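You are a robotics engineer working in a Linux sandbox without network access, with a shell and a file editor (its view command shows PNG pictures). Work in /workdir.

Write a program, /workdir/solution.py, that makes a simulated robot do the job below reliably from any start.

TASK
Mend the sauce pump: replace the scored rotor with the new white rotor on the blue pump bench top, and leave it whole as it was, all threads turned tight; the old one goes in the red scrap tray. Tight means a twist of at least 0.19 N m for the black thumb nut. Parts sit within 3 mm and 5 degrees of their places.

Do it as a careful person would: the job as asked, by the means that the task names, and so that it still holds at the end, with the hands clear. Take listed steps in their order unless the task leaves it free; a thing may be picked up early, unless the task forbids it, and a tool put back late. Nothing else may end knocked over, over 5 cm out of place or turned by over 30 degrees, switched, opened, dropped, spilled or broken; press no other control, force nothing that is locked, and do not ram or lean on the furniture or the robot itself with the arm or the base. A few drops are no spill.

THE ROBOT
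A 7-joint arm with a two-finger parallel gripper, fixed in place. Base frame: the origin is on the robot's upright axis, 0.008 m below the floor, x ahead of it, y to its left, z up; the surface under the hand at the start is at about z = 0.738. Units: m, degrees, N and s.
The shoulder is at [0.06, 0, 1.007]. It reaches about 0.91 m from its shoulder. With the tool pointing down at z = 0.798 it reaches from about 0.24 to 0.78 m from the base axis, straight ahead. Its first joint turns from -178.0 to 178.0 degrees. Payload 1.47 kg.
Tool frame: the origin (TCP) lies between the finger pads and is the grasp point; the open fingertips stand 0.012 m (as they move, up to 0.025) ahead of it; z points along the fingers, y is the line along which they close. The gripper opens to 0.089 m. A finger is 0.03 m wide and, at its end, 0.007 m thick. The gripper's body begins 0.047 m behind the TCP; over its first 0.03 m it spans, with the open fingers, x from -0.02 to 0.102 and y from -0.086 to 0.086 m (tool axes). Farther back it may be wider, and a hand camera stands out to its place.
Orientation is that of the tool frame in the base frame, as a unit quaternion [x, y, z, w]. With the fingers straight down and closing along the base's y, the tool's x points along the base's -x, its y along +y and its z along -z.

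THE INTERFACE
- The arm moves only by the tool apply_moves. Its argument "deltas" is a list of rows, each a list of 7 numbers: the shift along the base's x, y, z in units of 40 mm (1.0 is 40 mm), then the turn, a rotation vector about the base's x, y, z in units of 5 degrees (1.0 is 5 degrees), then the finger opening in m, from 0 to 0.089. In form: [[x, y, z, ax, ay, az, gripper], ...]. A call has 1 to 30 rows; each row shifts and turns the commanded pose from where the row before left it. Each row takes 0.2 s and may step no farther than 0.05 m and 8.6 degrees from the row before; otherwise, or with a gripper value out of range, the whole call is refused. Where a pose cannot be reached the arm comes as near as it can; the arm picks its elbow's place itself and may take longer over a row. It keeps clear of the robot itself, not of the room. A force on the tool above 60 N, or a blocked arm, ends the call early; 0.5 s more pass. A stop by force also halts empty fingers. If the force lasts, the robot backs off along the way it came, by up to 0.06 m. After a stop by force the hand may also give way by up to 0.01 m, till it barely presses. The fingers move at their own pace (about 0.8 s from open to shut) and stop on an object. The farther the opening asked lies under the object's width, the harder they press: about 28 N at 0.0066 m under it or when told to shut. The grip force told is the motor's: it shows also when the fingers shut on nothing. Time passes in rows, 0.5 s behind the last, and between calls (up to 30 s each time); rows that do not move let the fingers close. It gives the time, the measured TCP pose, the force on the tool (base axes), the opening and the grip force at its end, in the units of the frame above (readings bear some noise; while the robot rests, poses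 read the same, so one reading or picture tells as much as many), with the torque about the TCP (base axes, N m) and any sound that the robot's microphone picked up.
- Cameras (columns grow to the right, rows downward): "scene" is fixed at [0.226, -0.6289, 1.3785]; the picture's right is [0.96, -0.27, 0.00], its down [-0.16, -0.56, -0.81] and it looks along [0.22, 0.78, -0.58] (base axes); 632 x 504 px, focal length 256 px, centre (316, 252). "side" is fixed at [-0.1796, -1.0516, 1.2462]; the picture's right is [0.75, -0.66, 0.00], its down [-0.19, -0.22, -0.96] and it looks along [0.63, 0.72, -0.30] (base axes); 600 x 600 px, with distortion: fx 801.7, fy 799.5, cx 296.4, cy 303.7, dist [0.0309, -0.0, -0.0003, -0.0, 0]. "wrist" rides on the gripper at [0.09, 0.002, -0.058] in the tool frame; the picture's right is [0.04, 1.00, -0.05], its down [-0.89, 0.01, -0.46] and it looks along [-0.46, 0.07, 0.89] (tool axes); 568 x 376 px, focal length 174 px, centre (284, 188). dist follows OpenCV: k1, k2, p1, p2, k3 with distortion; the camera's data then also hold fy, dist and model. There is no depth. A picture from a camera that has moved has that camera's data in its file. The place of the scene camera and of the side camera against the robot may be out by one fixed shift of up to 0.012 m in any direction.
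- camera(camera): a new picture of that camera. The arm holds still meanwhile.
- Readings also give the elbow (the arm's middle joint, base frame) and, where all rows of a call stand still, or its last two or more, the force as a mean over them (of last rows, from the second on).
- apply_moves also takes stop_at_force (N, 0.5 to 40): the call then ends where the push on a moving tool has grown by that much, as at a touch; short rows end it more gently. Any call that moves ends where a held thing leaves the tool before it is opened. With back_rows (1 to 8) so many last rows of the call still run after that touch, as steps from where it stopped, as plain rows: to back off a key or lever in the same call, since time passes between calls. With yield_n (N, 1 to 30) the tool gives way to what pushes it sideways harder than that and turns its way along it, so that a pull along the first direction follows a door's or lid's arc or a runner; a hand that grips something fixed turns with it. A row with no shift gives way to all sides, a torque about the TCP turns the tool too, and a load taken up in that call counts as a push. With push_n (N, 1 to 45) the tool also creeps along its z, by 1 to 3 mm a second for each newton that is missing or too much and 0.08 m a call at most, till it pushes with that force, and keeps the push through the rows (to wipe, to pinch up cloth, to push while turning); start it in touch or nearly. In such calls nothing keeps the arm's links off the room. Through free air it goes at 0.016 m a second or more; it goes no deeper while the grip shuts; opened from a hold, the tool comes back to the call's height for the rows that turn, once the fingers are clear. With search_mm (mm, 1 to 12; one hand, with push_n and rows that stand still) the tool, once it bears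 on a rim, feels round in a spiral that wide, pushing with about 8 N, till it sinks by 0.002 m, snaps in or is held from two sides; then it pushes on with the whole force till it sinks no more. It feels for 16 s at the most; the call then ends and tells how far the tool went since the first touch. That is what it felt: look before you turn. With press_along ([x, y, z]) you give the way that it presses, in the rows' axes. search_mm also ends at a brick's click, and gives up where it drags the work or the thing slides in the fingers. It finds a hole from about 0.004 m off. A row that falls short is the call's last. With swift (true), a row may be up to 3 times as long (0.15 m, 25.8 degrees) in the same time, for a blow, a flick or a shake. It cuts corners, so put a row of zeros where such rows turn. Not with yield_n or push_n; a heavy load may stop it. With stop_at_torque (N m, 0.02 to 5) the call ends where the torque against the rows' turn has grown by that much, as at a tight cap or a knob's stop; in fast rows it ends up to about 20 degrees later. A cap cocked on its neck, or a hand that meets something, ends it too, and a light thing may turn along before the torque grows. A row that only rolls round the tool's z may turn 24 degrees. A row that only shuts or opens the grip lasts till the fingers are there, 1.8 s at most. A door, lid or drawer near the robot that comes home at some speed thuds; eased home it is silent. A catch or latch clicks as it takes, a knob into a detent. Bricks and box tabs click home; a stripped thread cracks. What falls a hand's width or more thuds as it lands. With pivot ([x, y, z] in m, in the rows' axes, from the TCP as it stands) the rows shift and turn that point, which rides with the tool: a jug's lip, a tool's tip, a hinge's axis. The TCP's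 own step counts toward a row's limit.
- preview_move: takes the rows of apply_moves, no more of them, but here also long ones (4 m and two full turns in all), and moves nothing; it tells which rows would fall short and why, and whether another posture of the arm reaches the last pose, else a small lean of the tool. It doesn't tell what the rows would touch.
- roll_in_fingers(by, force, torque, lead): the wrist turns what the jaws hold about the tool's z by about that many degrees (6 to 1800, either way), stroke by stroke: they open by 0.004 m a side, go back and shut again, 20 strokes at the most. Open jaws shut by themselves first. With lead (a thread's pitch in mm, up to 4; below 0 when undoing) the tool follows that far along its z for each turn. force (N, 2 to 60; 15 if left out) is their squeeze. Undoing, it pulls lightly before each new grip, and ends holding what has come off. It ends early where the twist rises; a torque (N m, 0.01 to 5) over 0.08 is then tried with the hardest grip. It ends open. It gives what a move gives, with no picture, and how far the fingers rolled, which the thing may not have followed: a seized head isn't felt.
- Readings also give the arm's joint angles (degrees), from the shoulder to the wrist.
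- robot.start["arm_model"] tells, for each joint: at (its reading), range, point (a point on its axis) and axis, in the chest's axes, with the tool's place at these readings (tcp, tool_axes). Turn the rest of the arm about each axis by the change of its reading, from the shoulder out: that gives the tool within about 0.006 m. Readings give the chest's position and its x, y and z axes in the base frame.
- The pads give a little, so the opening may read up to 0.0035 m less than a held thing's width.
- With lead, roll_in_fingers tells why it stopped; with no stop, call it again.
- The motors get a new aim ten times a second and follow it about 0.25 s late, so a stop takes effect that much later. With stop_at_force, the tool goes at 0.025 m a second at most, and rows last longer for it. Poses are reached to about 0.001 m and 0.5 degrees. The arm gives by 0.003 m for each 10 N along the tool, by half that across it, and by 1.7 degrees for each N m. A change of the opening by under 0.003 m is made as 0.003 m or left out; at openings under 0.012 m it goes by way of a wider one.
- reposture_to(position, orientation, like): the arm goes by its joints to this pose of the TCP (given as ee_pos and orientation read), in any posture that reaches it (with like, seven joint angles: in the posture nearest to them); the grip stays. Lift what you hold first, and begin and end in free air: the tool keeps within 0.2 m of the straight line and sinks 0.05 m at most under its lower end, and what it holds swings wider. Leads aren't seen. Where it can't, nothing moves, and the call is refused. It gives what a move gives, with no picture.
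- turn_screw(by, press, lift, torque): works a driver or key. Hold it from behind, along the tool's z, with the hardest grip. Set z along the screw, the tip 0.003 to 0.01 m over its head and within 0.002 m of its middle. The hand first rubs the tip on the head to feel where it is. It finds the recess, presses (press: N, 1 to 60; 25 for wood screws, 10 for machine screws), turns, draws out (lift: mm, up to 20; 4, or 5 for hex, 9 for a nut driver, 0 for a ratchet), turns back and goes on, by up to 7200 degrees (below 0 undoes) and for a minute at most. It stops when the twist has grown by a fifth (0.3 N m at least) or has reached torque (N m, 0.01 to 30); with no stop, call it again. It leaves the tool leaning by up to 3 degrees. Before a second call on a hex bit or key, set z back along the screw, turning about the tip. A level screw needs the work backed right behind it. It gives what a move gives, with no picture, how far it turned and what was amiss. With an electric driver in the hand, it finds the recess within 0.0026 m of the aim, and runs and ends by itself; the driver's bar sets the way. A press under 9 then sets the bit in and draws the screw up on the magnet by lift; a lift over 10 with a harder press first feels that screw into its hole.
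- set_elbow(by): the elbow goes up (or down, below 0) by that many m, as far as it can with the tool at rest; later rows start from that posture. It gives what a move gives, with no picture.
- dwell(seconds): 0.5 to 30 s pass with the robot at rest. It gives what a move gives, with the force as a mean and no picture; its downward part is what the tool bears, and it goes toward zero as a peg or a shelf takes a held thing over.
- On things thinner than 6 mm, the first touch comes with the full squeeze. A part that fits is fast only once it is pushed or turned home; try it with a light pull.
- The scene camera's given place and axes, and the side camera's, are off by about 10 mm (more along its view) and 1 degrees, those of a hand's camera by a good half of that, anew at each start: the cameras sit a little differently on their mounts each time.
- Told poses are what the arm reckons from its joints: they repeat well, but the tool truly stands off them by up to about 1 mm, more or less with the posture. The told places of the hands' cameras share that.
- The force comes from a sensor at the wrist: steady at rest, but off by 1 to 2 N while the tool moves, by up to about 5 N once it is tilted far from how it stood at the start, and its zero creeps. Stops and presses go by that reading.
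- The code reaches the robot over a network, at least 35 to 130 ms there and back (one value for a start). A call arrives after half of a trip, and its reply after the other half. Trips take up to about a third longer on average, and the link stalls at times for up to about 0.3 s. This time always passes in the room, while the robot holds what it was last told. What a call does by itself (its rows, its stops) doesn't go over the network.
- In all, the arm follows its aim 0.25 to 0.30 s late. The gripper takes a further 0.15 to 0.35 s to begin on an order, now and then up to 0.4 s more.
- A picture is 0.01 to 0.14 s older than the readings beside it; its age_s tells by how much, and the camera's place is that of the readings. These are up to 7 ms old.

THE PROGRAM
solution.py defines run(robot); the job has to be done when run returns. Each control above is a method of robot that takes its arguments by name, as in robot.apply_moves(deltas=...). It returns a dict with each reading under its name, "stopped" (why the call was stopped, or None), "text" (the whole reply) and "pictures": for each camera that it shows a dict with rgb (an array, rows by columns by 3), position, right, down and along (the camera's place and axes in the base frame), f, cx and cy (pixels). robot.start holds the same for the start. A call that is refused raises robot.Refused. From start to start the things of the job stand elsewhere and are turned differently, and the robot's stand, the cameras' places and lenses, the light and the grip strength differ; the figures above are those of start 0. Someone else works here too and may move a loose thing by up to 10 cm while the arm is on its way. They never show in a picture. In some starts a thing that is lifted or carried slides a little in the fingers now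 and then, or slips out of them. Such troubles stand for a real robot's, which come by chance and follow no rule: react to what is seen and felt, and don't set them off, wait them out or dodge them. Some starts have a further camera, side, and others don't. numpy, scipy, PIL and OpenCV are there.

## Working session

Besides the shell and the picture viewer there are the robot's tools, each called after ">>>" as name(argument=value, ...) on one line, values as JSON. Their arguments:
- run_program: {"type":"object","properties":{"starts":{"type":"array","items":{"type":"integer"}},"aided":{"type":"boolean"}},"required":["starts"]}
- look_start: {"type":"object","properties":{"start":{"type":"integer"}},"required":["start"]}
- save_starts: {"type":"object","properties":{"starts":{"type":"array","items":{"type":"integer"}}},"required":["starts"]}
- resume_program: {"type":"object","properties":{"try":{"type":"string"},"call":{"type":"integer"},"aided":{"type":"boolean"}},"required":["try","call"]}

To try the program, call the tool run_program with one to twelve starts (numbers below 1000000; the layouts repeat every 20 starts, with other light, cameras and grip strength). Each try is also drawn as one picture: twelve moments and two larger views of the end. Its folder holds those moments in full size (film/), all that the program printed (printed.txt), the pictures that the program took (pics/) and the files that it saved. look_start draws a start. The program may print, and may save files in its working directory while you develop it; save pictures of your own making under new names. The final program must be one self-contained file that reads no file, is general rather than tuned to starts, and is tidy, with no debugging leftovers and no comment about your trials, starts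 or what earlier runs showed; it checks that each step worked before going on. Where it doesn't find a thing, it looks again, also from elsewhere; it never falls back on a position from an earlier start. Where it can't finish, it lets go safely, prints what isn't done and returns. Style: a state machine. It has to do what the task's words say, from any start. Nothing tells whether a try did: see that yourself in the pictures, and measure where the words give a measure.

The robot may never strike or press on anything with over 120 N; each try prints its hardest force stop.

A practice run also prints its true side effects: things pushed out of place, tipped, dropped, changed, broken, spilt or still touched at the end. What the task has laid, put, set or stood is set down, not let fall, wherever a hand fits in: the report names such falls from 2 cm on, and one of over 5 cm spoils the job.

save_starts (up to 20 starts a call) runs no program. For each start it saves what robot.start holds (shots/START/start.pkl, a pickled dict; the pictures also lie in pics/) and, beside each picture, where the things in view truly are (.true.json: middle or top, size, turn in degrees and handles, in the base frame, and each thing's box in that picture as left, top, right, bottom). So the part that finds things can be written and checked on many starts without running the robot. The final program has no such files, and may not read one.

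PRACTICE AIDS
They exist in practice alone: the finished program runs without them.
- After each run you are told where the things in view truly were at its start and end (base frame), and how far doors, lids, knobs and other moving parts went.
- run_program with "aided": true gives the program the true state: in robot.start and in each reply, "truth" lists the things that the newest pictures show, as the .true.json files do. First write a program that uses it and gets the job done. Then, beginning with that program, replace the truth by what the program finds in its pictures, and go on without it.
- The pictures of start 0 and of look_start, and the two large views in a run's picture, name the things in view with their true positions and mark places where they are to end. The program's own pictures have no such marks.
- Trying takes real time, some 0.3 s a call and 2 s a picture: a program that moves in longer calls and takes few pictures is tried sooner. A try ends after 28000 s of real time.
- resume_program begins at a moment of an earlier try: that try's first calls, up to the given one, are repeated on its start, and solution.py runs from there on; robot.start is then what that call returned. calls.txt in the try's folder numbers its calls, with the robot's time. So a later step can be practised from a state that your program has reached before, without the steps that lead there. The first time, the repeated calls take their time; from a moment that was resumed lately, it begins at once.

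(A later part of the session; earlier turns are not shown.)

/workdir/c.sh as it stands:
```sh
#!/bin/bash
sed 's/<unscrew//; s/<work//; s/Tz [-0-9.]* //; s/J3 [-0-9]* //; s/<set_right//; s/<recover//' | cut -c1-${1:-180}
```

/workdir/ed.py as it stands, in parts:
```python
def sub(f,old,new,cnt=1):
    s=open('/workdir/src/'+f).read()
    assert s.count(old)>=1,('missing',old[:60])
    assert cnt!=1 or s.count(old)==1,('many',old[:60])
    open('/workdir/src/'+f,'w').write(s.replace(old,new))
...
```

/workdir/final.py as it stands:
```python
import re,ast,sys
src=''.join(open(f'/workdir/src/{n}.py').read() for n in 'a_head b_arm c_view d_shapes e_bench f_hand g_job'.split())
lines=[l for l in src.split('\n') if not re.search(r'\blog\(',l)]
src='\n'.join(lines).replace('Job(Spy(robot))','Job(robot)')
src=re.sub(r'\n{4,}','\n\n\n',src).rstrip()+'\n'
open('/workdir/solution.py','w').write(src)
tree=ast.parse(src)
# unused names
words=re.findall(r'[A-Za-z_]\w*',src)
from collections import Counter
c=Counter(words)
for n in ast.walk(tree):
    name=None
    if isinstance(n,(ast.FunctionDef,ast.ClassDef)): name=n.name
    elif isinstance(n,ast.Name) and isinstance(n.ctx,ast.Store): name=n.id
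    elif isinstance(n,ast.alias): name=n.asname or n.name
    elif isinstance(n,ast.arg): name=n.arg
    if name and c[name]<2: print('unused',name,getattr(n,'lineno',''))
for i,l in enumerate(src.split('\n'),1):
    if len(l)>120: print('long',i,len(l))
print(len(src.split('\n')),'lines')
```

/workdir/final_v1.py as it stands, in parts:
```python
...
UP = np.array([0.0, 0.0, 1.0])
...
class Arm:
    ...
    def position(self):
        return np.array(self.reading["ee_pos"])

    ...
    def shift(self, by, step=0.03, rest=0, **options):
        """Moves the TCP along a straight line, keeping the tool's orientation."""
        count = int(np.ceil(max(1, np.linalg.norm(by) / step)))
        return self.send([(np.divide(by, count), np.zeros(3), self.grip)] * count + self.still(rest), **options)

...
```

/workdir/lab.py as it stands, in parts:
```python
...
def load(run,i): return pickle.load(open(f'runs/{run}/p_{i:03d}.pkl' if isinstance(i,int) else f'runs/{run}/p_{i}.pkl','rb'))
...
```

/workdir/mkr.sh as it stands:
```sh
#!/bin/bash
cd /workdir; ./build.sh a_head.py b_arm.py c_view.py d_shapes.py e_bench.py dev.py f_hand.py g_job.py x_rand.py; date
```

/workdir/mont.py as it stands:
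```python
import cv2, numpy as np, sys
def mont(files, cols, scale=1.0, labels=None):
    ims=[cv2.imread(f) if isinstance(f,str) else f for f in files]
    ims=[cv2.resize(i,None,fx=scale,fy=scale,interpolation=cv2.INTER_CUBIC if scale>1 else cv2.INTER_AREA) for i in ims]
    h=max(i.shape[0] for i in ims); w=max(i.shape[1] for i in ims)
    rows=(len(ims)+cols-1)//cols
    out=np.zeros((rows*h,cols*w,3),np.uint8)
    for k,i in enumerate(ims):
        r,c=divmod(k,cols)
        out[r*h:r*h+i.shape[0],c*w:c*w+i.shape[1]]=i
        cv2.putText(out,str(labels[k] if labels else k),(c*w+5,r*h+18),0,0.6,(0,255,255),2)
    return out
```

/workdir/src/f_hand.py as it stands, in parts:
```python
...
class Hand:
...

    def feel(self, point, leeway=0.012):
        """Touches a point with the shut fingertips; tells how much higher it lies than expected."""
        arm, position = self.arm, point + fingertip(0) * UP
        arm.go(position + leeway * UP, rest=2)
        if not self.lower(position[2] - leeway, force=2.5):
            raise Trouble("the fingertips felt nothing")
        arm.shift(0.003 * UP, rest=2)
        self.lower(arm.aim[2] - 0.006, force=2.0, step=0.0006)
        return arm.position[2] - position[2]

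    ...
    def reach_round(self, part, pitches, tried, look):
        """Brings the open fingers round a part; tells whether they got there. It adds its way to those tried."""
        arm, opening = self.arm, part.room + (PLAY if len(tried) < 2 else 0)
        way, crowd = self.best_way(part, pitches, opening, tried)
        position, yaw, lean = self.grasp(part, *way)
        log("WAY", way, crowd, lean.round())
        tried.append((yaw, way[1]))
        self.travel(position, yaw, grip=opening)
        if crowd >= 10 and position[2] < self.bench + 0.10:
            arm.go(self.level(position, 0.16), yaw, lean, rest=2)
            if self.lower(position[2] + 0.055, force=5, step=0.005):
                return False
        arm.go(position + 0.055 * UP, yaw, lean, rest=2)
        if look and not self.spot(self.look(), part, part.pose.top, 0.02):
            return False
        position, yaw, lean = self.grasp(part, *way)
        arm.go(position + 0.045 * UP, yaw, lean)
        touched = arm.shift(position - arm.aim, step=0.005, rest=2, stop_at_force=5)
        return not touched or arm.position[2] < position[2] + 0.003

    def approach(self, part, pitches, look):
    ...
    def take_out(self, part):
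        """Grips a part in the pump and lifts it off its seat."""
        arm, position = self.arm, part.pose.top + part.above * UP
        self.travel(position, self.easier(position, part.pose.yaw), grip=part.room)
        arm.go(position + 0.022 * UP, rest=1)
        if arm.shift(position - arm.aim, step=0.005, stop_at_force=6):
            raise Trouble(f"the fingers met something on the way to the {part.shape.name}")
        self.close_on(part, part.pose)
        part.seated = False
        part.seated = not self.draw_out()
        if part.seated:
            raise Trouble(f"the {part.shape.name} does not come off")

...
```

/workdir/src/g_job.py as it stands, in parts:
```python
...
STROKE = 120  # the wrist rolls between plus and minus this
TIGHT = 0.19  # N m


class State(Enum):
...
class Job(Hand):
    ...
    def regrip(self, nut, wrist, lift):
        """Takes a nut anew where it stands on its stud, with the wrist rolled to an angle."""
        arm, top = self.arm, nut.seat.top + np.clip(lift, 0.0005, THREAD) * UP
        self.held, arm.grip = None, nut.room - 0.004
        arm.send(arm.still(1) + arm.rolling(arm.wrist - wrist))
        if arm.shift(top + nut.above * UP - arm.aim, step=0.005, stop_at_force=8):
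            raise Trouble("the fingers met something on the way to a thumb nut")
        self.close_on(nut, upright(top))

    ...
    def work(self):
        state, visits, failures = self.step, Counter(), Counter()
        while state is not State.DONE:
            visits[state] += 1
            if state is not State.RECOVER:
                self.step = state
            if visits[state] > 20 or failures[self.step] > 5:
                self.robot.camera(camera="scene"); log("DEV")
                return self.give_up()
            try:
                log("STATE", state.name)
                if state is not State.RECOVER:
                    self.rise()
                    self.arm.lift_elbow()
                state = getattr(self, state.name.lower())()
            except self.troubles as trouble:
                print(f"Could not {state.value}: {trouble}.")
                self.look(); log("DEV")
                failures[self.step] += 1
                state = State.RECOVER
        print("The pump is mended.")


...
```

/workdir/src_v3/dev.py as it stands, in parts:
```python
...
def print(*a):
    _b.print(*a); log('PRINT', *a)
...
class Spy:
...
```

```bash
cd /workdir && grep -l "met something" runs/0{17,18,19,20,21,22,23,24}*/log.txt; grep -h "met something" runs/0{17,18,19,20,21,22,23,24}*/log.txt; ls runs/027_start222; ls runs/027_start222/pics | head -8; ls runs/027_start222/pics | wc -l; head -3 runs/027_start222/calls.txt | cut -c1-250; cat runs/027_start222/pics/$(ls runs/027_start222/pics | grep json | sed -n 8p) | head -c 600
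```

```text
runs/019_start73/log.txt
runs/020_start75/log.txt
PRINT Could not get over a failed step: the arm met something on its way.
PRINT Could not get over a failed step: the arm met something on its way.
PRINT Could not get over a failed step: the arm met something on its way.
PRINT Could not get over a failed step: the arm met something on its way.
PRINT Could not put the scored rotor in the scrap tray: the fingers met something on the way to the scored rotor.
calls.txt
film
film.png
pics
printed.txt
solution.py
000_scene.json
000_scene.png
000_side.json
000_side.png
000_wrist.json
000_wrist.png
002_scene.json
002_scene.png
116
1 1.1 s dwell
2 1.1 s camera
3 1.9 s apply_moves
{"position": [0.5305, 0.4187, 0.9787], "right": [0.7123, 0.6983, -0.0703], "down": [0.6277, -0.5889, 0.5091], "along": [0.3141, -0.4067, -0.8579], "f": 175.6, "cx": 284.0, "cy": 188.0, "age_s": 0.015}
```

```bash
cd /workdir && grep -B7 -A16 "fingers met something" runs/020_start75/log.txt | ./c.sh 150; echo; python - <<'EOF'
import glob,re,numpy as np
rows=[]
for f in sorted(glob.glob('runs/0[12]*_start*/log.txt')):
    L=open(f).read().split('\n')
    for i,l in enumerate(L):
        if 'shift<take_out<scrap_old' in l:
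            F=re.search(r'F \[(.*?)\]',l).group(1).split(); F2=re.search(r'F \[(.*?)\]',L[i+1]) 
            rows.append((np.linalg.norm([float(x) for x in F]),f.split('/')[1],'stopped' in l))
rows.sort(reverse=True); print(len(rows),[(round(a,1),b,c) for a,b,c in rows[:8]], sum(r[2] for r in rows))
EOF
```

```text
#208 t414 go<travel<confirm_view<drop [ 684.1 -105.7  913.3] F [ 0.  -0.3  0.4] op 88.8/0 yaw 70.6 lean 0.2 J7 96  
#209 PIC 41 look<confirm_view<drop<park
STATE PULL_CAPS
STATE SCRAP_OLD
#210 t416 go<travel<take_out<scrap_old [ 710.1 -107.   903.2] F [ 0.1 -0.4  0.5] op 38.8/0 yaw 87.9 lean 0.2 J7 80  
#211 t417 go<take_out<scrap_old [ 709.7 -106.4  850.7] F [ 0.  -0.2  0.5] op 38.8/0 yaw 87.9 lean 0.2 J7 80  
#212 t419 shift<take_out<scrap_old [ 710.8 -106.2  839.8] F [ 0.  -0.4  1.3] op 38.8/0 yaw 87.9 lean 0.2 J7 80 {'stop_at_force': 6} stopped in row 5: 
PRINT Could not put the scored rotor in the scrap tray: the fingers met something on the way to the scored rotor.
#213 PIC 42 look
DEV
STATE RECOVER
PRINT The pump is mended.

60 [(np.float64(1.7), '023_start88', False), (np.float64(1.6), '023_start93', False), (np.float64(1.4), '023_start89', False), (np.float64(1.4), '019_start70', False), (np.float64(1.4), '020_start75', True), (np.float64(1.3), '020_start76', False), (np.float64(1.2), '019_start73', True), (np.float64(1.2), '022_start63', False)] 2
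```

```bash
cd /workdir && cat > capcheck.py <<'EOF'
import glob,json,sys,cv2,numpy as np,os
from mont import mont
ims=[];lab=[]
for r in sys.argv[1:]:
    fs=sorted(glob.glob(f'runs/{r}/pics/*_wrist.png'),key=lambda f:int(os.path.basename(f).split('_')[0]))
    f=fs[-17]; ims.append(cv2.imread(f)); lab.append(r.split('start')[1]+':'+os.path.basename(f)[:3])
cv2.imwrite('v/a.png',mont(ims,4,0.8,lab))
EOF
python capcheck.py 026_start202 027_start213 027_start214 027_start215 027_start216 027_start217 027_start218 027_start219 027_start220 027_start221 027_start222 027_start223
```

```text
(no output)
```

View /workdir/v/a.png

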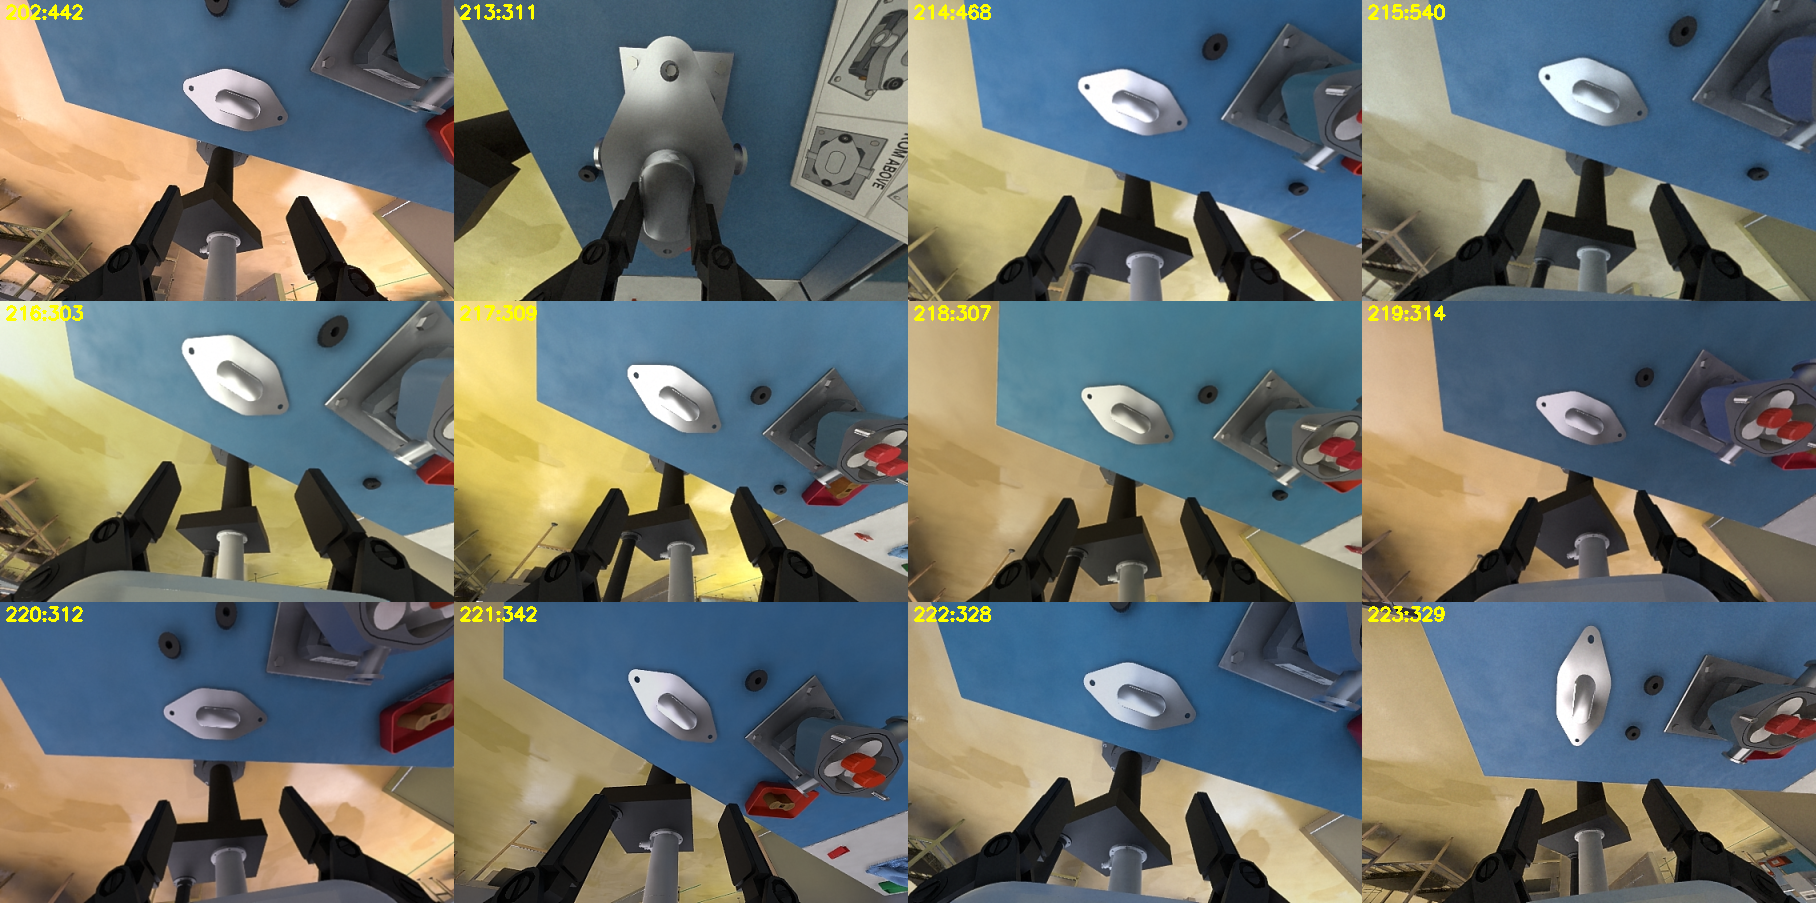

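```bash
cd /workdir && grep -B3 -A12 "shift<take_out<scrap_old" runs/019_start73/log.txt | ./c.sh 170 | head -30; grep -E "MEASURE|INSPECT" runs/019_start73/log.txt runs/020_start75/log.txt runs/0*_start{15,35,55,95}/log.txt 2>/dev/null | cut -c1-230; python - <<'EOF'
from lab import *
d=load('020_start75',42); print([(t['name'],t['centre'],t['yaw']) for t in d['truth'] if 'rotor' in t['name']])
im=d['rgb'][100:376,130:440,::-1]; cv2.imwrite('v/a.png',cv2.resize(im,None,fx=3,fy=3,interpolation=cv2.INTER_CUBIC))
EOF
```

```text
#166 PIC 22 look<look_down<locate_tray<scrap_old
#167 t315 go<travel<take_out<scrap_old [324.3 562.5 919.5] F [0.4 0.  0.3] op 38.8/0 yaw -42.9 lean 0.2 J7 -62  
#168 t316 go<take_out<scrap_old [323.4 563.  867.2] F [0.1 0.  0.3] op 38.8/0 yaw -43.1 lean 0.3 J7 -61  
#169 t318 shift<take_out<scrap_old [323.4 562.3 844.8] F [ 0.1 -0.1  0.4] op 38.8/0 yaw -43.1 lean 0.3 J7 -62 {'stop_at_force': 6} 
#170 t319 jaws<close_on<take_out<scrap_old [323.4 562.4 845.1] F [0.  0.  0.5] op 28.8/28 yaw -43.1 lean 0.1 J7 -62  
#171 t322 shift<take_out<scrap_old [323.8 562.4 867.2] F [0.6 1.  0.2] op 8.0/28 yaw -43.1 lean 0.3 J7 -62 {'stop_at_force': 12} stopped in row 7: the held thing left the
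#172 t323 check_hold<shift<take_out<scrap_old [323.8 562.4 867.2] F [0.3 0.  0.5] op 8.0/28 yaw -43.1 lean 0.3 J7 -62 {'seconds': 1.0} 
PRINT Could not put the scored rotor in the scrap tray: the scored rotor slipped out of the fingers.
#173 PIC 23 look
DEV
STATE RECOVER
#174 t325 shift<let_go [323.8 562.4 867.2] F [0.8 1.5 0.2] op 8.0/28 yaw -43.1 lean 0.3 J7 -62 {'stop_at_force': 20} stopped in row 5: the force on the tool changed by as
#175 t326 go<rise<let_go [324.5 562.9 867.2] F [1.7 3.3 0.2] op 8.0/28 yaw -43.2 lean 2.0 J7 -63  stops so far: 1 | stopped in row 2: the arm was blocked (hand on somethi
PRINT Could not get over a failed step: the arm met something on its way.
#176 PIC 24 look
DEV
STATE RECOVER
#177 t328 shift<let_go [324.5 562.9 867.2] F [2.4 4.9 0.2] op 8.0/28 yaw -43.2 lean 2.1 J7 -63 {'stop_at_force': 20} stops so far: 1 | stopped in row 5: the force on the 
#178 t329 go<rise<let_go [324.6 562.9 867.4] F [1.8 2.8 0.2] op 8.0/28 yaw -43.3 lean 2.4 J7 -63  stops so far: 2 | stopped in row 2: the arm was blocked (hand on somethi
runs/019_start73/log.txt:STATE MEASURE
runs/019_start73/log.txt:MEASURE 0.7395413601349978 -0.006005563165470518 [array([0.2455999 , 0.63534154, 0.86556885]), array([0.36860696, 0.52091574, 0.86504692])] -42.93012675612471
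runs/019_start73/log.txt:STATE INSPECT
runs/019_start73/log.txt:INSPECT 1 0 1.0 {(-1, 0): 0.5, (-1, 90): 0.0, (1, 0): 1.0, (1, 90): 0.0}
runs/020_start75/log.txt:STATE MEASURE
runs/020_start75/log.txt:MEASURE 0.7231413601349979 0.014274935629125851 [array([0.71378354, 0.00076201, 0.82839022]), array([ 0.70771943, -0.16712851,  0.82836642])] -92.06859291477639
runs/020_start75/log.txt:STATE INSPECT
runs/020_start75/log.txt:INSPECT 1 0 1.0 {(-1, 0): 0.5, (-1, 90): 0.0, (1, 0): 1.0, (1, 90): 0.08}
runs/018_start55/log.txt:STATE MEASURE
runs/018_start55/log.txt:MEASURE 0.7235413601349978 -0.007011091655072077 [array([0.713845  , 0.00071215, 0.85005245]), array([ 0.70813048, -0.16719063,  0.85037161])] -91.94929299132279
runs/018_start55/log.txt:STATE INSPECT
runs/018_start55/log.txt:INSPECT 1 0 1.0 {(-1, 0): np.float64(0.46), (-1, 15): np.float64(0.46), (-1, 30): np.float64(0.33), (-1, 150): np.float64(0.33), (-1, 165): np.float64(0.42), (1, 0): np.float64(1.0), (1, 15): np.float64(0.
runs/023_start95/log.txt:STATE MEASURE
runs/023_start95/log.txt:MEASURE 0.7244413601349978 -0.005056594659384905 [array([0.71379956, 0.0004535 , 0.84910726]), array([ 0.70787728, -0.16744208,  0.84899795])] -92.02019043379003
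runs/023_start95/log.txt:STATE INSPECT
runs/023_start95/log.txt:INSPECT 1 0 1.0 {(-1, 0): 0.5, (-1, 90): 0.0, (1, 0): 1.0, (1, 90): 0.04}
[('white rotor', [0.712, -0.06, 0.805], -2.0), ('white rotor', [0.546, -0.304, 0.739], -174.0), ('red rotor cap', [0.571, 0.065, 0.736], 30.0), ('red rotor cap', [0.684, -0.106, 0.803], -89.0), ('scored rotor', [0.71, -0.106, 0.805], -92.0)]
```

View /workdir/v/a.png

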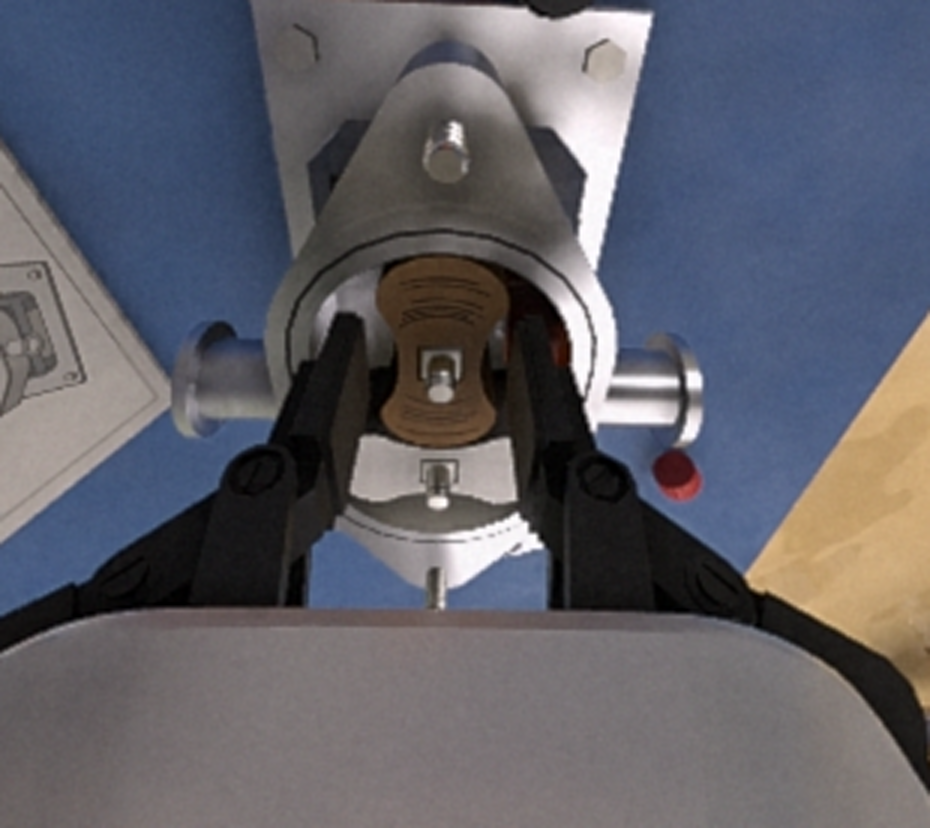

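```bash
cd /workdir && python - <<'EOF'
import glob,os,cv2
from mont import mont
fs=sorted(glob.glob('runs/027_start222/pics/*_wrist.png'),key=lambda f:int(os.path.basename(f).split('_')[0]))
fs=fs[17:29]
cv2.imwrite('v/a.png',mont([cv2.imread(f) for f in fs],4,0.8,[os.path.basename(f)[:3] for f in fs]))
EOF
```

```text
(no output)
```

View /workdir/v/a.png

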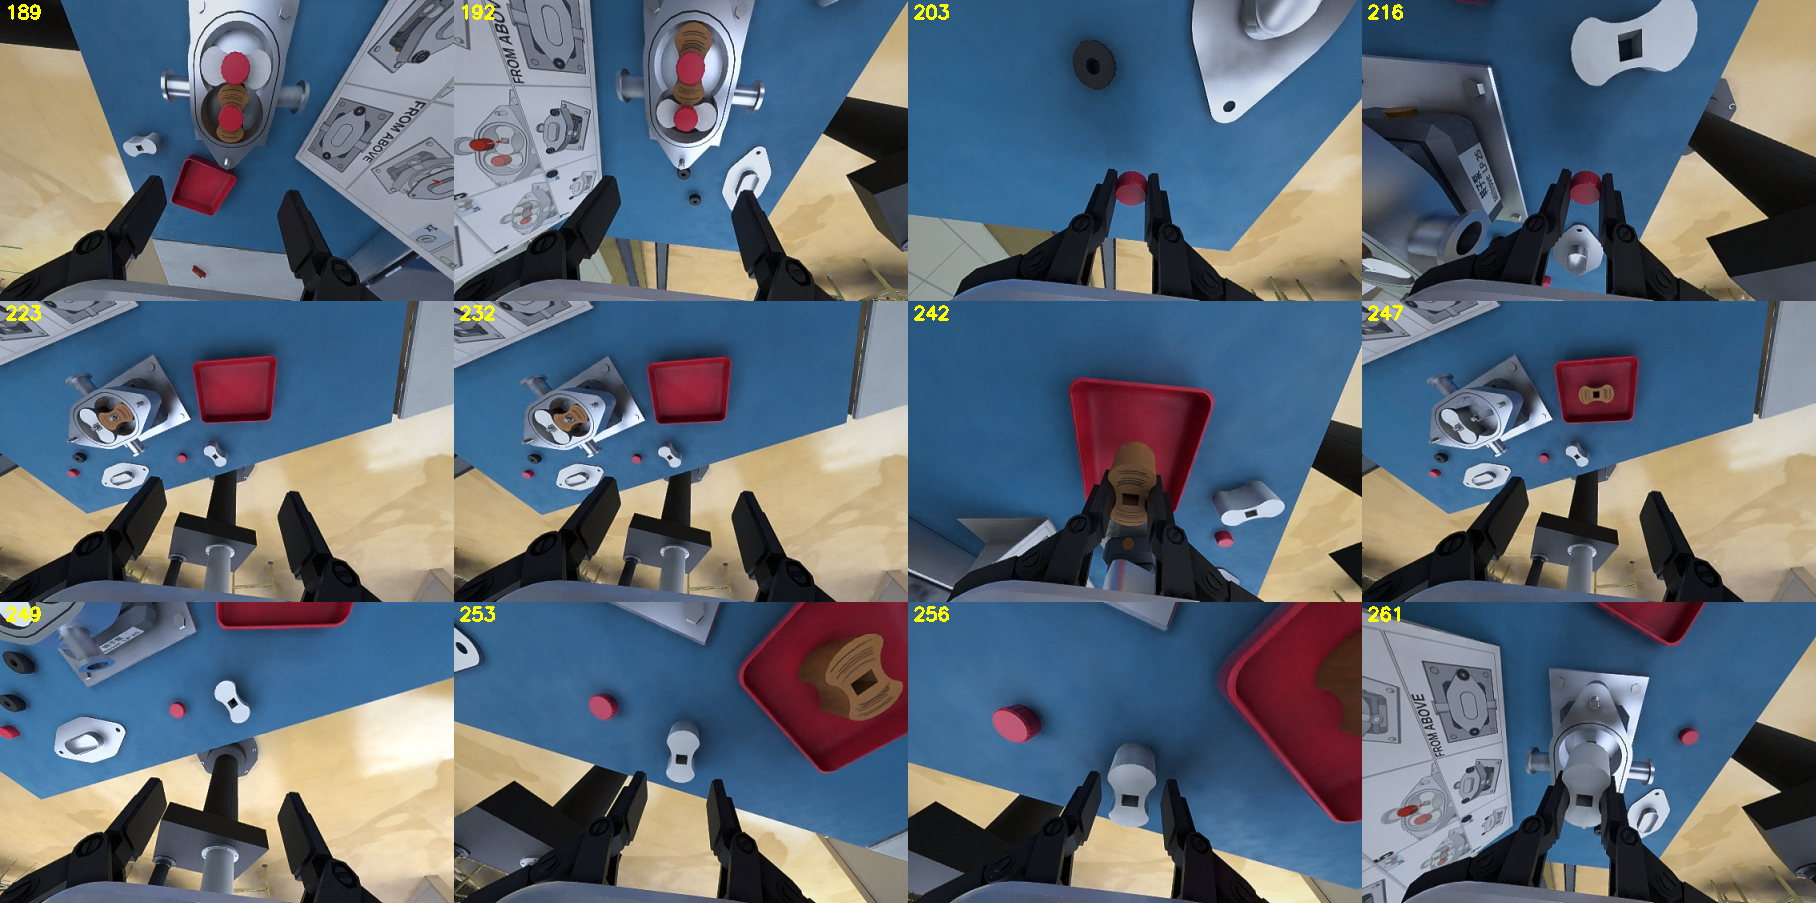

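```bash
cd /workdir && sed -n 222,238p runs/027_start222/calls.txt; cat > solution.py <<'EOF'
def run(robot):
    print(robot.start.get('text','')[:700])
    robot.camera(camera='wrist')
EOF
```

```text
222 414.4 s apply_moves
223 415.4 s apply_moves
224 417.8 s apply_moves
225 417.8 s camera
226 422.2 s apply_moves
227 423.8 s apply_moves
228 425.0 s apply_moves
229 429.1 s apply_moves
230 429.2 s camera
231 431.8 s apply_moves
232 433.4 s apply_moves
233 433.5 s camera
234 434.3 s apply_moves
235 437.3 s apply_moves
236 437.4 s camera
237 439.0 s apply_moves
238 440.5 s apply_moves
```

>>> resume_program(try="027_start222", call=227, aided=true)

```text
start 222: the program ran to its end; ended at 424 s after 1 calls; force stops 0; side effects: none; picture: runs/028_start222/film.png
truly, at the start (base frame, m): white rotor middle [0.537, 0.145, 0.739], turned 57.0 degrees; pump cover middle [0.586, 0.349, 0.83], turned -49.0 degrees; black thumb nut middle [0.531, 0.412, 0.834], turned -49.0 degrees; black thumb nut middle [0.641, 0.285, 0.834], turned -49.0 degrees; scrap tray top [0.69, 0.145, 0.728], turned 111.0 degrees
truly, at the end (base frame, m): white rotor middle [0.571, 0.366, 0.805], turned 41.0 degrees; white rotor middle [0.602, 0.331, 0.805], turned -49.0 degrees; pump cover middle [0.347, 0.399, 0.734], turned -49.0 degrees; red rotor cap middle [0.307, 0.559, 0.731], turned -49.0 degrees; red rotor cap middle [0.486, 0.229, 0.731], turned -49.0 degrees; black thumb nut middle [0.467, 0.479, 0.733], turned 158.0 degrees; black thumb nut middle [0.386, 0.518, 0.733], turned -64.0 degrees; scrap tray top [0.69, 0.145, 0.728], turned 111.0 degrees; red scrap tray middle [0.69, 0.145, 0.739], turned 111.0 degrees; leaflet middle [0.742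, 0.572, 0.856], turned -59.0 degrees
clock: 423.8
ee_pos: [0.6026, 0.3308, 0.8292]
orientation: [0.91, -0.415, 0.001, -0.002]
force: [0.4, 0.0, 0.3]
mean force: [0.39, -0.18, 0.36]
torque: [0.0, 0.06, 0.0]
opening: 0.0391
gripper_force: 0.1
joint angles: [33.9, 40.2, -3.5, 82.7, 2.7, 57.0, 78.9]
elbow: [0.2518, 0.125, 1.197]
joints allow a turn about the tool's z of: [110.0, -280.0]
chest position: [-0.0, 0.0, 1.007]
chest axes: [[1.0, 0.0, 0.0], [0.0, 1.0, 0.0], [0.0, 0.0, 1.0]]
```

```bash
cd /workdir && sed -n 186,212p runs/027_start222/calls.txt | tr '\n' ';'
```

```text
186 356.6 s camera;187 360.0 s apply_moves;188 362.0 s apply_moves;189 363.8 s apply_moves;190 366.1 s apply_moves;191 366.9 s apply_moves;192 368.1 s set_elbow;193 370.9 s apply_moves;194 370.9 s camera;195 373.4 s apply_moves;196 374.6 s apply_moves;197 376.2 s apply_moves;198 377.8 s apply_moves;199 380.4 s apply_moves;200 381.3 s apply_moves;201 383.7 s apply_moves;202 385.7 s apply_moves;203 385.7 s camera;204 389.4 s apply_moves;205 390.8 s apply_moves;206 392.4 s apply_moves;207 395.6 s apply_moves;208 395.6 s camera;209 397.9 s apply_moves;210 397.9 s camera;211 399.8 s apply_moves;212 401.4 s apply_moves;
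```

>>> resume_program(try="027_start222", call=197, aided=true)

```text
start 222: the program ran to its end; ended at 376 s after 1 calls; force stops 0; side effects: none; picture: runs/029_start222/film.png
truly, at the start (base frame, m): white rotor middle [0.537, 0.145, 0.739], turned 57.0 degrees; pump cover middle [0.586, 0.349, 0.83], turned -49.0 degrees; black thumb nut middle [0.531, 0.412, 0.834], turned -49.0 degrees; black thumb nut middle [0.641, 0.285, 0.834], turned -49.0 degrees; scrap tray top [0.69, 0.145, 0.728], turned 111.0 degrees
truly, at the end (base frame, m): white rotor middle [0.571, 0.366, 0.805], turned 41.0 degrees; white rotor middle [0.537, 0.145, 0.739], turned 57.0 degrees; pump cover middle [0.347, 0.399, 0.734], turned -49.0 degrees; red rotor cap middle [0.307, 0.559, 0.731], turned -49.0 degrees; red rotor cap middle [0.486, 0.229, 0.731], turned -49.0 degrees; black thumb nut middle [0.467, 0.479, 0.733], turned 158.0 degrees; black thumb nut middle [0.386, 0.518, 0.733], turned -64.0 degrees; scored rotor middle [0.601, 0.331, 0.805], turned -49.0 degrees; scrap tray top [0.69, 0.145, 0.728], turned 111.0 degrees; red scrap tray middle [0.69, 0.145, 0.739], turned 111.0 degrees; leaflet middle [0.742, 0.572, 0.856], turned -59.0 degrees
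clock: 376.2
ee_pos: [0.6025, 0.3305, 0.8296]
orientation: [0.91, -0.416, 0.0, 0.0]
force: [0.7, -0.4, 0.6]
torque: [0.06, 0.09, 0.0]
opening: 0.0388
gripper_force: 0.0
joint angles: [34.9, 40.3, -4.7, 82.5, 3.6, 57.3, 78.5]
elbow: [0.2509, 0.128, 1.1959]
joints allow a turn about the tool's z of: [110.0, -280.0]
chest position: [-0.0, 0.0, 1.007]
chest axes: [[1.0, 0.0, 0.0], [0.0, 1.0, 0.0], [0.0, 0.0, 1.0]]
```

```bash
cd /workdir && python - <<'EOF'
import glob,cv2
f=sorted(glob.glob('runs/029_start222/pics/*_wrist.png'))[-1]
cv2.imwrite('v/a.png',cv2.resize(cv2.imread(f)[80:376,130:440],None,fx=3,fy=3,interpolation=cv2.INTER_CUBIC))
EOF
```

```text
(no output)
```

View /workdir/v/a.png

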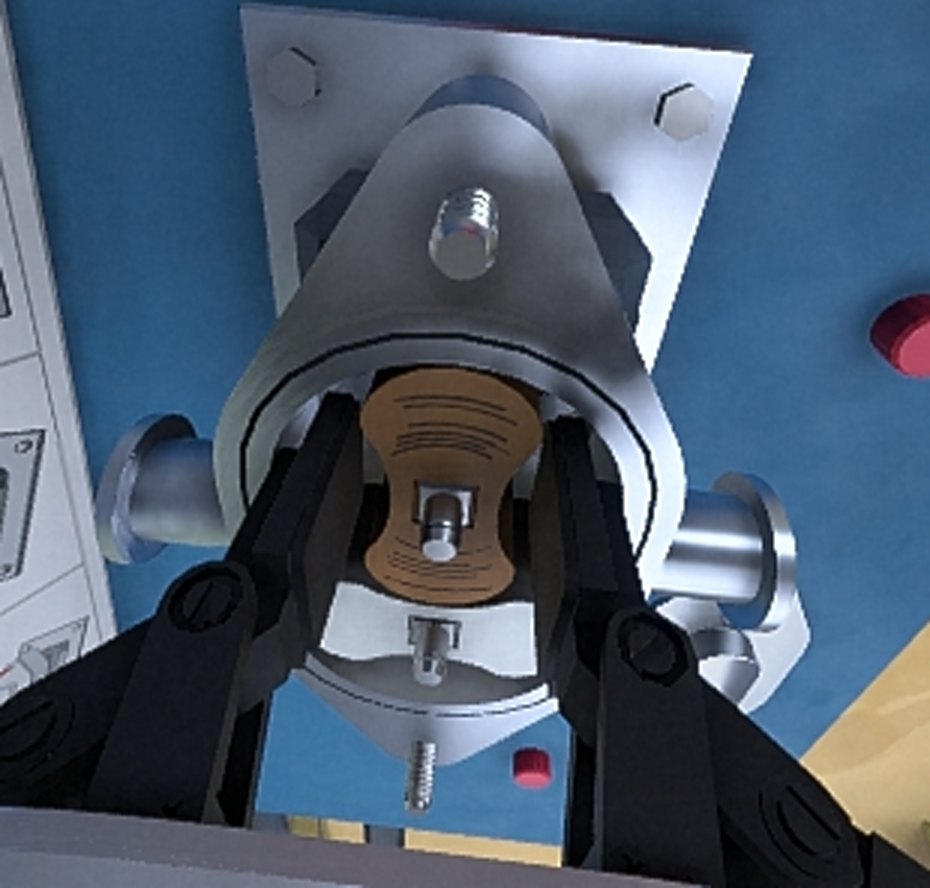

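```bash
cd /workdir && python - <<'EOF'
from ed import *
sub('f_hand.py','''        touched = arm.shift(position - arm.aim, step=0.005, rest=2, stop_at_force=5)
        return not touched or arm.position[2] < position[2] + 0.003
''','''        return self.sink_to(position, force=5, rest=2)
''')
sub('f_hand.py','''        if arm.shift(position - arm.aim, step=0.005, stop_at_force=6):
''','''        if not self.sink_to(position, force=6):
''')
sub('f_hand.py','''    def feel(self, point, leeway=0.012):
''','''    def sink_to(self, position, force, rest=0):
        """Goes down to a position, or until it touches; tells whether it got deep enough for a grip."""
        touched = self.arm.shift(position - self.arm.aim, step=0.005, rest=rest, stop_at_force=force)
        return not touched or self.arm.position[2] < position[2] + 0.003

    def feel(self, point, leeway=0.012):
''')
sub('g_job.py','''        if arm.shift(top + nut.above * UP - arm.aim, step=0.005, stop_at_force=8):
''','''        if not self.sink_to(top + nut.above * UP, force=8):
''')
sub('g_job.py','''visits[state] > 20 or failures[self.step] > 5:''','''visits[state] > MOST_VISITS or failures[self.step] > MOST_FAILURES:''')
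sub('g_job.py','''TIGHT = 0.19  # N m
''','''TIGHT = 0.19  # N m
MOST_VISITS, MOST_FAILURES = 30, 8  # of any one state, before the job is given up
''')
EOF
python final.py | grep -v "^unused \(survey\|unscrew\|lift_cover\|inspect\|pull_caps\|scrap_old\|fit_\|start_nuts\|tighten\|recover\)"; python -m py_compile solution.py && diff final_v1.py solution.py; cp solution.py final_v2.py
```

```text
1620 lines
805a806,810
>     def sink_to(self, position, force, rest=0):
>         """Goes down to a position, or until it touches; tells whether it got deep enough for a grip."""
>         touched = self.arm.shift(position - self.arm.aim, step=0.005, rest=rest, stop_at_force=force)
>         return not touched or self.arm.position[2] < position[2] + 0.003
> 
992,993c997
<         touched = arm.shift(position - arm.aim, step=0.005, rest=2, stop_at_force=5)
<         return not touched or arm.position[2] < position[2] + 0.003
---
>         return self.sink_to(position, force=5, rest=2)
1032c1036
<         if arm.shift(position - arm.aim, step=0.005, stop_at_force=6):
---
>         if not self.sink_to(position, force=6):
1176a1181
> MOST_VISITS, MOST_FAILURES = 30, 8  # of any one state, before the job is given up
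1327c1332
<         if arm.shift(top + nut.above * UP - arm.aim, step=0.005, stop_at_force=8):
---
>         if not self.sink_to(top + nut.above * UP, force=8):
1599c1604
<             if visits[state] > 20 or failures[self.step] > 5:
---
>             if visits[state] > MOST_VISITS or failures[self.step] > MOST_FAILURES:
```

>>> run_program(starts=[304,305,306,307,308,309,310,311,312,313])

```text
start 304: the program ran to its end; ended at 791 s after 430 calls; force stops 0; side effects: none; picture: runs/030_start304/film.png
truly, at the start (base frame, m): white rotor middle [0.335, 0.571, 0.741], turned 101.0 degrees; pump cover middle [0.153, 0.636, 0.833], turned -5.0 degrees; black thumb nut middle [0.07, 0.643, 0.836], turned -5.0 degrees; black thumb nut middle [0.237, 0.629, 0.839], turned -24.0 degrees; scrap tray top [0.493, 0.528, 0.73], turned 3.0 degrees
truly, at the end (base frame, m): white rotor middle [0.177, 0.634, 0.807], turned -5.0 degrees; pump cover middle [0.154, 0.637, 0.833], turned -5.0 degrees; black thumb nut middle [0.07, 0.643, 0.836], turned -23.0 degrees; black thumb nut middle [0.237, 0.629, 0.836], turned 5.0 degrees; scored rotor middle [0.492, 0.528, 0.745], turned 3.0 degrees; scrap tray top [0.493, 0.528, 0.73], turned 3.0 degrees; red scrap tray middle [0.493, 0.528, 0.741], turned 3.0 degrees; red peg middle [0.775, 0.432, 0.735], turned 16.0 degrees
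A thumb nut is tight at 0.39 N m.
A thumb nut is tight at 0.55 N m.
The pump is mended.

start 305: the program ran to its end; ended at 805 s after 435 calls; force stops 0; side effects: none; picture: runs/030_start305/film.png
truly, at the start (base frame, m): white rotor middle [0.093, -0.75, 0.74], turned 119.0 degrees; pump cover middle [0.378, -0.553, 0.831], turned -138.0 degrees; black thumb nut middle [0.44, -0.498, 0.837], turned 111.0 degrees; black thumb nut middle [0.315, -0.609, 0.835], turned -138.0 degrees; scrap tray top [0.151, -0.625, 0.729], turned 35.0 degrees
truly, at the end (base frame, m): white rotor middle [0.36, -0.569, 0.806], turned -138.0 degrees; pump cover middle [0.378, -0.554, 0.831], turned -138.0 degrees; black thumb nut middle [0.44, -0.498, 0.835], turned -27.0 degrees; black thumb nut middle [0.315, -0.609, 0.835], turned -166.0 degrees; scored rotor middle [0.15, -0.624, 0.744], turned -145.0 degrees; scrap tray top [0.151, -0.625, 0.729], turned 35.0 degrees; red scrap tray middle [0.151, -0.625, 0.74], turned 35.0 degrees; leaflet middle [0.453, -0.751, 0.857], turned -140.0 degrees
A thumb nut is tight at 0.54 N m.
A thumb nut is tight at 0.57 N m.
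The pump is mended.

start 306: the program ran to its end; ended at 896 s after 494 calls; force stops 0; side effects: none; picture: runs/030_start306/film.png
truly, at the start (base frame, m): white rotor middle [0.482, -0.002, 0.754], turned 141.0 degrees; pump cover middle [0.65, 0.061, 0.846], turned -89.0 degrees; black thumb nut middle [0.648, 0.145, 0.849], turned -89.0 degrees; black thumb nut middle [0.652, -0.023, 0.849], turned -89.0 degrees; scrap tray top [0.627, -0.162, 0.743], turned 137.0 degrees
truly, at the end (base frame, m): white rotor middle [0.65, 0.039, 0.82], turned -89.0 degrees; pump cover middle [0.649, 0.061, 0.846], turned -88.0 degrees; black thumb nut middle [0.648, 0.145, 0.849], turned 130.0 degrees; black thumb nut middle [0.652, -0.023, 0.849], turned -103.0 degrees; scored rotor middle [0.626, -0.163, 0.758], turned 137.0 degrees; scrap tray top [0.627, -0.162, 0.743], turned 137.0 degrees; red scrap tray middle [0.627, -0.162, 0.754], turned 137.0 degrees; leaflet middle [0.898, 0.028, 0.872], turned -87.0 degrees
Could not take the cover off: the cover does not come off.
Could not take the cover off: the cover does not come off.
Could not take the cover off: the cover does not come off.
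Could not take the cover off: the cover does not come off.
Could not take the cover off: the cover does not come off.
Could not take the cover off: the cover does not come off.
Could not take the cover off: the cover does not come off.
Could not take the cover off: the cover does not come off.
A thumb nut is tight at 0.45 N m.
A thumb nut is tight at 0.43 N m.
The pump is mended.

start 307: the program ran to its end; ended at 997 s after 527 calls; force stops 0; side effects: none; picture: runs/030_start307/film.png
truly, at the start (base frame, m): white rotor middle [0.644, 0.121, 0.746], turned 99.0 degrees; pump cover middle [0.508, 0.386, 0.837], turned -39.0 degrees; black thumb nut middle [0.443, 0.44, 0.843], turned 162.0 degrees; black thumb nut middle [0.573, 0.333, 0.841], turned -39.0 degrees; scrap tray top [0.523, 0.199, 0.735], turned 180.0 degrees
truly, at the end (base frame, m): white rotor middle [0.526, 0.372, 0.812], turned -39.0 degrees; pump cover middle [0.509, 0.387, 0.837], turned -39.0 degrees; black thumb nut middle [0.443, 0.44, 0.841], turned 66.0 degrees; black thumb nut middle [0.573, 0.333, 0.841], turned -73.0 degrees; scored rotor middle [0.522, 0.199, 0.75], turned 0.0 degrees; scrap tray top [0.523, 0.199, 0.735], turned 180.0 degrees; red scrap tray middle [0.523, 0.199, 0.746], turned 180.0 degrees
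Could not take the thumb nuts off: the thumb nut slipped out of the fingers.
Could not take the cover off: the cover slipped out of the fingers.
A thumb nut is tight at 0.62 N m.
A thumb nut is tight at 0.48 N m.
The pump is mended.

start 308: the program ran to its end; ended at 799 s after 436 calls; force stops 0; side effects: none; picture: runs/030_start308/film.png
truly, at the start (base frame, m): white rotor middle [0.561, -0.435, 0.743], turned 73.0 degrees; pump cover middle [0.56, 0.006, 0.835], turned -89.0 degrees; black thumb nut middle [0.558, 0.09, 0.838], turned -89.0 degrees; black thumb nut middle [0.562, -0.078, 0.838], turned -89.0 degrees; scrap tray top [0.459, -0.208, 0.732], turned -27.0 degrees
truly, at the end (base frame, m): white rotor middle [0.56, -0.016, 0.809], turned 91.0 degrees; pump cover middle [0.561, 0.007, 0.835], turned -89.0 degrees; black thumb nut middle [0.558, 0.09, 0.838], turned -108.0 degrees; black thumb nut middle [0.562, -0.078, 0.838], turned 54.0 degrees; scored rotor middle [0.46, -0.208, 0.747], turned -27.0 degrees; scrap tray top [0.459, -0.208, 0.732], turned -27.0 degrees; red scrap tray middle [0.459, -0.208, 0.743], turned -27.0 degrees
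A thumb nut is tight at 0.39 N m.
A thumb nut is tight at 0.53 N m.
The pump is mended.

start 309: the program ran to its end; ended at 788 s after 438 calls; force stops 0; side effects: none; picture: runs/030_start309/film.png
truly, at the start (base frame, m): white rotor middle [0.587, 0.156, 0.739], turned 35.0 degrees; pump cover middle [0.542, 0.301, 0.831], turned -51.0 degrees; black thumb nut middle [0.489, 0.366, 0.835], turned -150.0 degrees; black thumb nut middle [0.594, 0.235, 0.834], turned -51.0 degrees; scrap tray top [0.441, 0.204, 0.728], turned -57.0 degrees; red scrap tray middle [0.441, 0.204, 0.739], turned -57.0 degrees
truly, at the end (base frame, m): white rotor middle [0.556, 0.283, 0.805], turned -51.0 degrees; pump cover middle [0.542, 0.301, 0.831], turned -51.0 degrees; black thumb nut middle [0.489, 0.366, 0.834], turned -58.0 degrees; black thumb nut middle [0.594, 0.235, 0.834], turned -51.0 degrees; scored rotor middle [0.444, 0.181, 0.743], turned -57.0 degrees; scrap tray top [0.442, 0.204, 0.728], turned -57.0 degrees; red scrap tray middle [0.442, 0.204, 0.739], turned -57.0 degrees
A thumb nut is tight at 0.53 N m.
A thumb nut is tight at 0.45 N m.
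The pump is mended.

start 310: the program ran to its end; ended at 823 s after 443 calls; force stops 0; side effects: none; picture: runs/030_start310/film.png
truly, at the start (base frame, m): white rotor middle [0.301, -0.495, 0.738], turned -18.0 degrees; pump cover middle [0.456, -0.493, 0.829], turned -136.0 degrees; black thumb nut middle [0.517, -0.434, 0.833], turned -136.0 degrees; black thumb nut middle [0.396, -0.551, 0.833], turned -136.0 degrees; scrap tray top [0.168, -0.667, 0.727], turned 116.0 degrees
truly, at the end (base frame, m): white rotor middle [0.44, -0.509, 0.804], turned 44.0 degrees; pump cover middle [0.457, -0.493, 0.829], turned -136.0 degrees; black thumb nut middle [0.517, -0.434, 0.833], turned 87.0 degrees; black thumb nut middle [0.396, -0.551, 0.833], turned -169.0 degrees; scored rotor middle [0.168, -0.667, 0.742], turned -64.0 degrees; scrap tray top [0.168, -0.667, 0.727], turned 116.0 degrees; red scrap tray middle [0.168, -0.667, 0.738], turned 116.0 degrees
A thumb nut is tight at 0.43 N m.
A thumb nut is tight at 0.39 N m.
The pump is mended.

start 311: the program ran to its end; ended at 857 s after 464 calls; force stops 0; side effects: none; picture: runs/030_start311/film.png
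truly, at the start (base frame, m): white rotor middle [0.761, 0.094, 0.745], turned 81.0 degrees; pump cover middle [0.542, 0.382, 0.836], turned -50.0 degrees; black thumb nut middle [0.488, 0.447, 0.84], turned -50.0 degrees; black thumb nut middle [0.596, 0.318, 0.84], turned -50.0 degrees; scrap tray top [0.603, 0.186, 0.734], turned -133.0 degrees; red scrap tray middle [0.603, 0.186, 0.745], turned -133.0 degrees
truly, at the end (base frame, m): white rotor middle [0.557, 0.364, 0.811], turned 130.0 degrees; pump cover middle [0.543, 0.382, 0.836], turned -50.0 degrees; black thumb nut middle [0.488, 0.447, 0.84], turned 168.0 degrees; black thumb nut middle [0.596, 0.318, 0.84], turned -74.0 degrees; scored rotor middle [0.603, 0.185, 0.749], turned 47.0 degrees; scrap tray top [0.603, 0.187, 0.734], turned -133.0 degrees; red scrap tray middle [0.603, 0.187, 0.745], turned -133.0 degrees; leaflet middle [0.758, 0.453, 0.863], turned -38.0 degrees
A thumb nut is tight at 0.55 N m.
A thumb nut is tight at 0.40 N m.
The pump is mended.

start 312: the program ran to its end; ended at 891 s after 472 calls; force stops 0; side effects: none; picture: runs/030_start312/film.png
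truly, at the start (base frame, m): white rotor middle [0.246, 0.642, 0.751], turned 131.0 degrees; pump cover middle [0.076, 0.632, 0.842], turned 3.0 degrees; black thumb nut middle [-0.008, 0.627, 0.846], turned 3.0 degrees; black thumb nut middle [0.16, 0.636, 0.848], turned -132.0 degrees; scrap tray top [0.386, 0.567, 0.74], turned -139.0 degrees
truly, at the end (base frame, m): white rotor middle [0.1, 0.633, 0.817], turned 3.0 degrees; pump cover middle [0.077, 0.633, 0.842], turned 3.0 degrees; black thumb nut middle [-0.008, 0.627, 0.846], turned -16.0 degrees; black thumb nut middle [0.16, 0.636, 0.846], turned -104.0 degrees; scored rotor middle [0.386, 0.566, 0.755], turned 41.0 degrees; scrap tray top [0.386, 0.567, 0.74], turned -139.0 degrees; red scrap tray middle [0.386, 0.567, 0.751], turned -139.0 degrees
Could not take the cover off: the cover slipped out of the fingers.
A thumb nut is tight at 0.41 N m.
A thumb nut is tight at 0.46 N m.
The pump is mended.

start 313: the program ran to its end; ended at 1017 s after 519 calls; force stops 0; side effects: none; picture: runs/030_start313/film.png
truly, at the start (base frame, m): white rotor middle [0.362, 0.353, 0.755], turned -45.0 degrees; pump cover middle [0.307, 0.578, 0.846], turned -43.0 degrees; black thumb nut middle [0.246, 0.635, 0.852], turned -175.0 degrees; black thumb nut middle [0.369, 0.521, 0.851], turned 40.0 degrees; scrap tray top [0.495, 0.42, 0.744], turned 80.0 degrees; red scrap tray middle [0.495, 0.42, 0.755], turned 80.0 degrees
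truly, at the end (base frame, m): white rotor middle [0.324, 0.563, 0.821], turned -43.0 degrees; pump cover middle [0.308, 0.578, 0.846], turned -43.0 degrees; black thumb nut middle [0.246, 0.635, 0.85], turned -74.0 degrees; black thumb nut middle [0.369, 0.521, 0.85], turned 108.0 degrees; scored rotor middle [0.495, 0.42, 0.759], turned -100.0 degrees; scrap tray top [0.495, 0.42, 0.744], turned 80.0 degrees; red scrap tray middle [0.495, 0.42, 0.755], turned 80.0 degrees
Could not start the thumb nuts on their studs: the thumb nut slipped out of the fingers.
A thumb nut is tight at 0.42 N m.
A thumb nut is tight at 0.48 N m.
The pump is mended.
```

```bash
cd /workdir && cat > src/x_stop.py <<'EOF'


class Exp(Job):
    def inspect(self):
        return State.DONE


def run(robot):
    Exp(Spy(robot)).work()
EOF
./build.sh a_head.py b_arm.py c_view.py d_shapes.py e_bench.py dev.py f_hand.py g_job.py x_stop.py; grep -h "does not come off" runs/0{17,18,19,20,21,22,23,24}*/log.txt | sort | uniq -c
```

```text
1689 ../solution.py
      1 PRINT Could not take the cover off: the cover does not come off.
```

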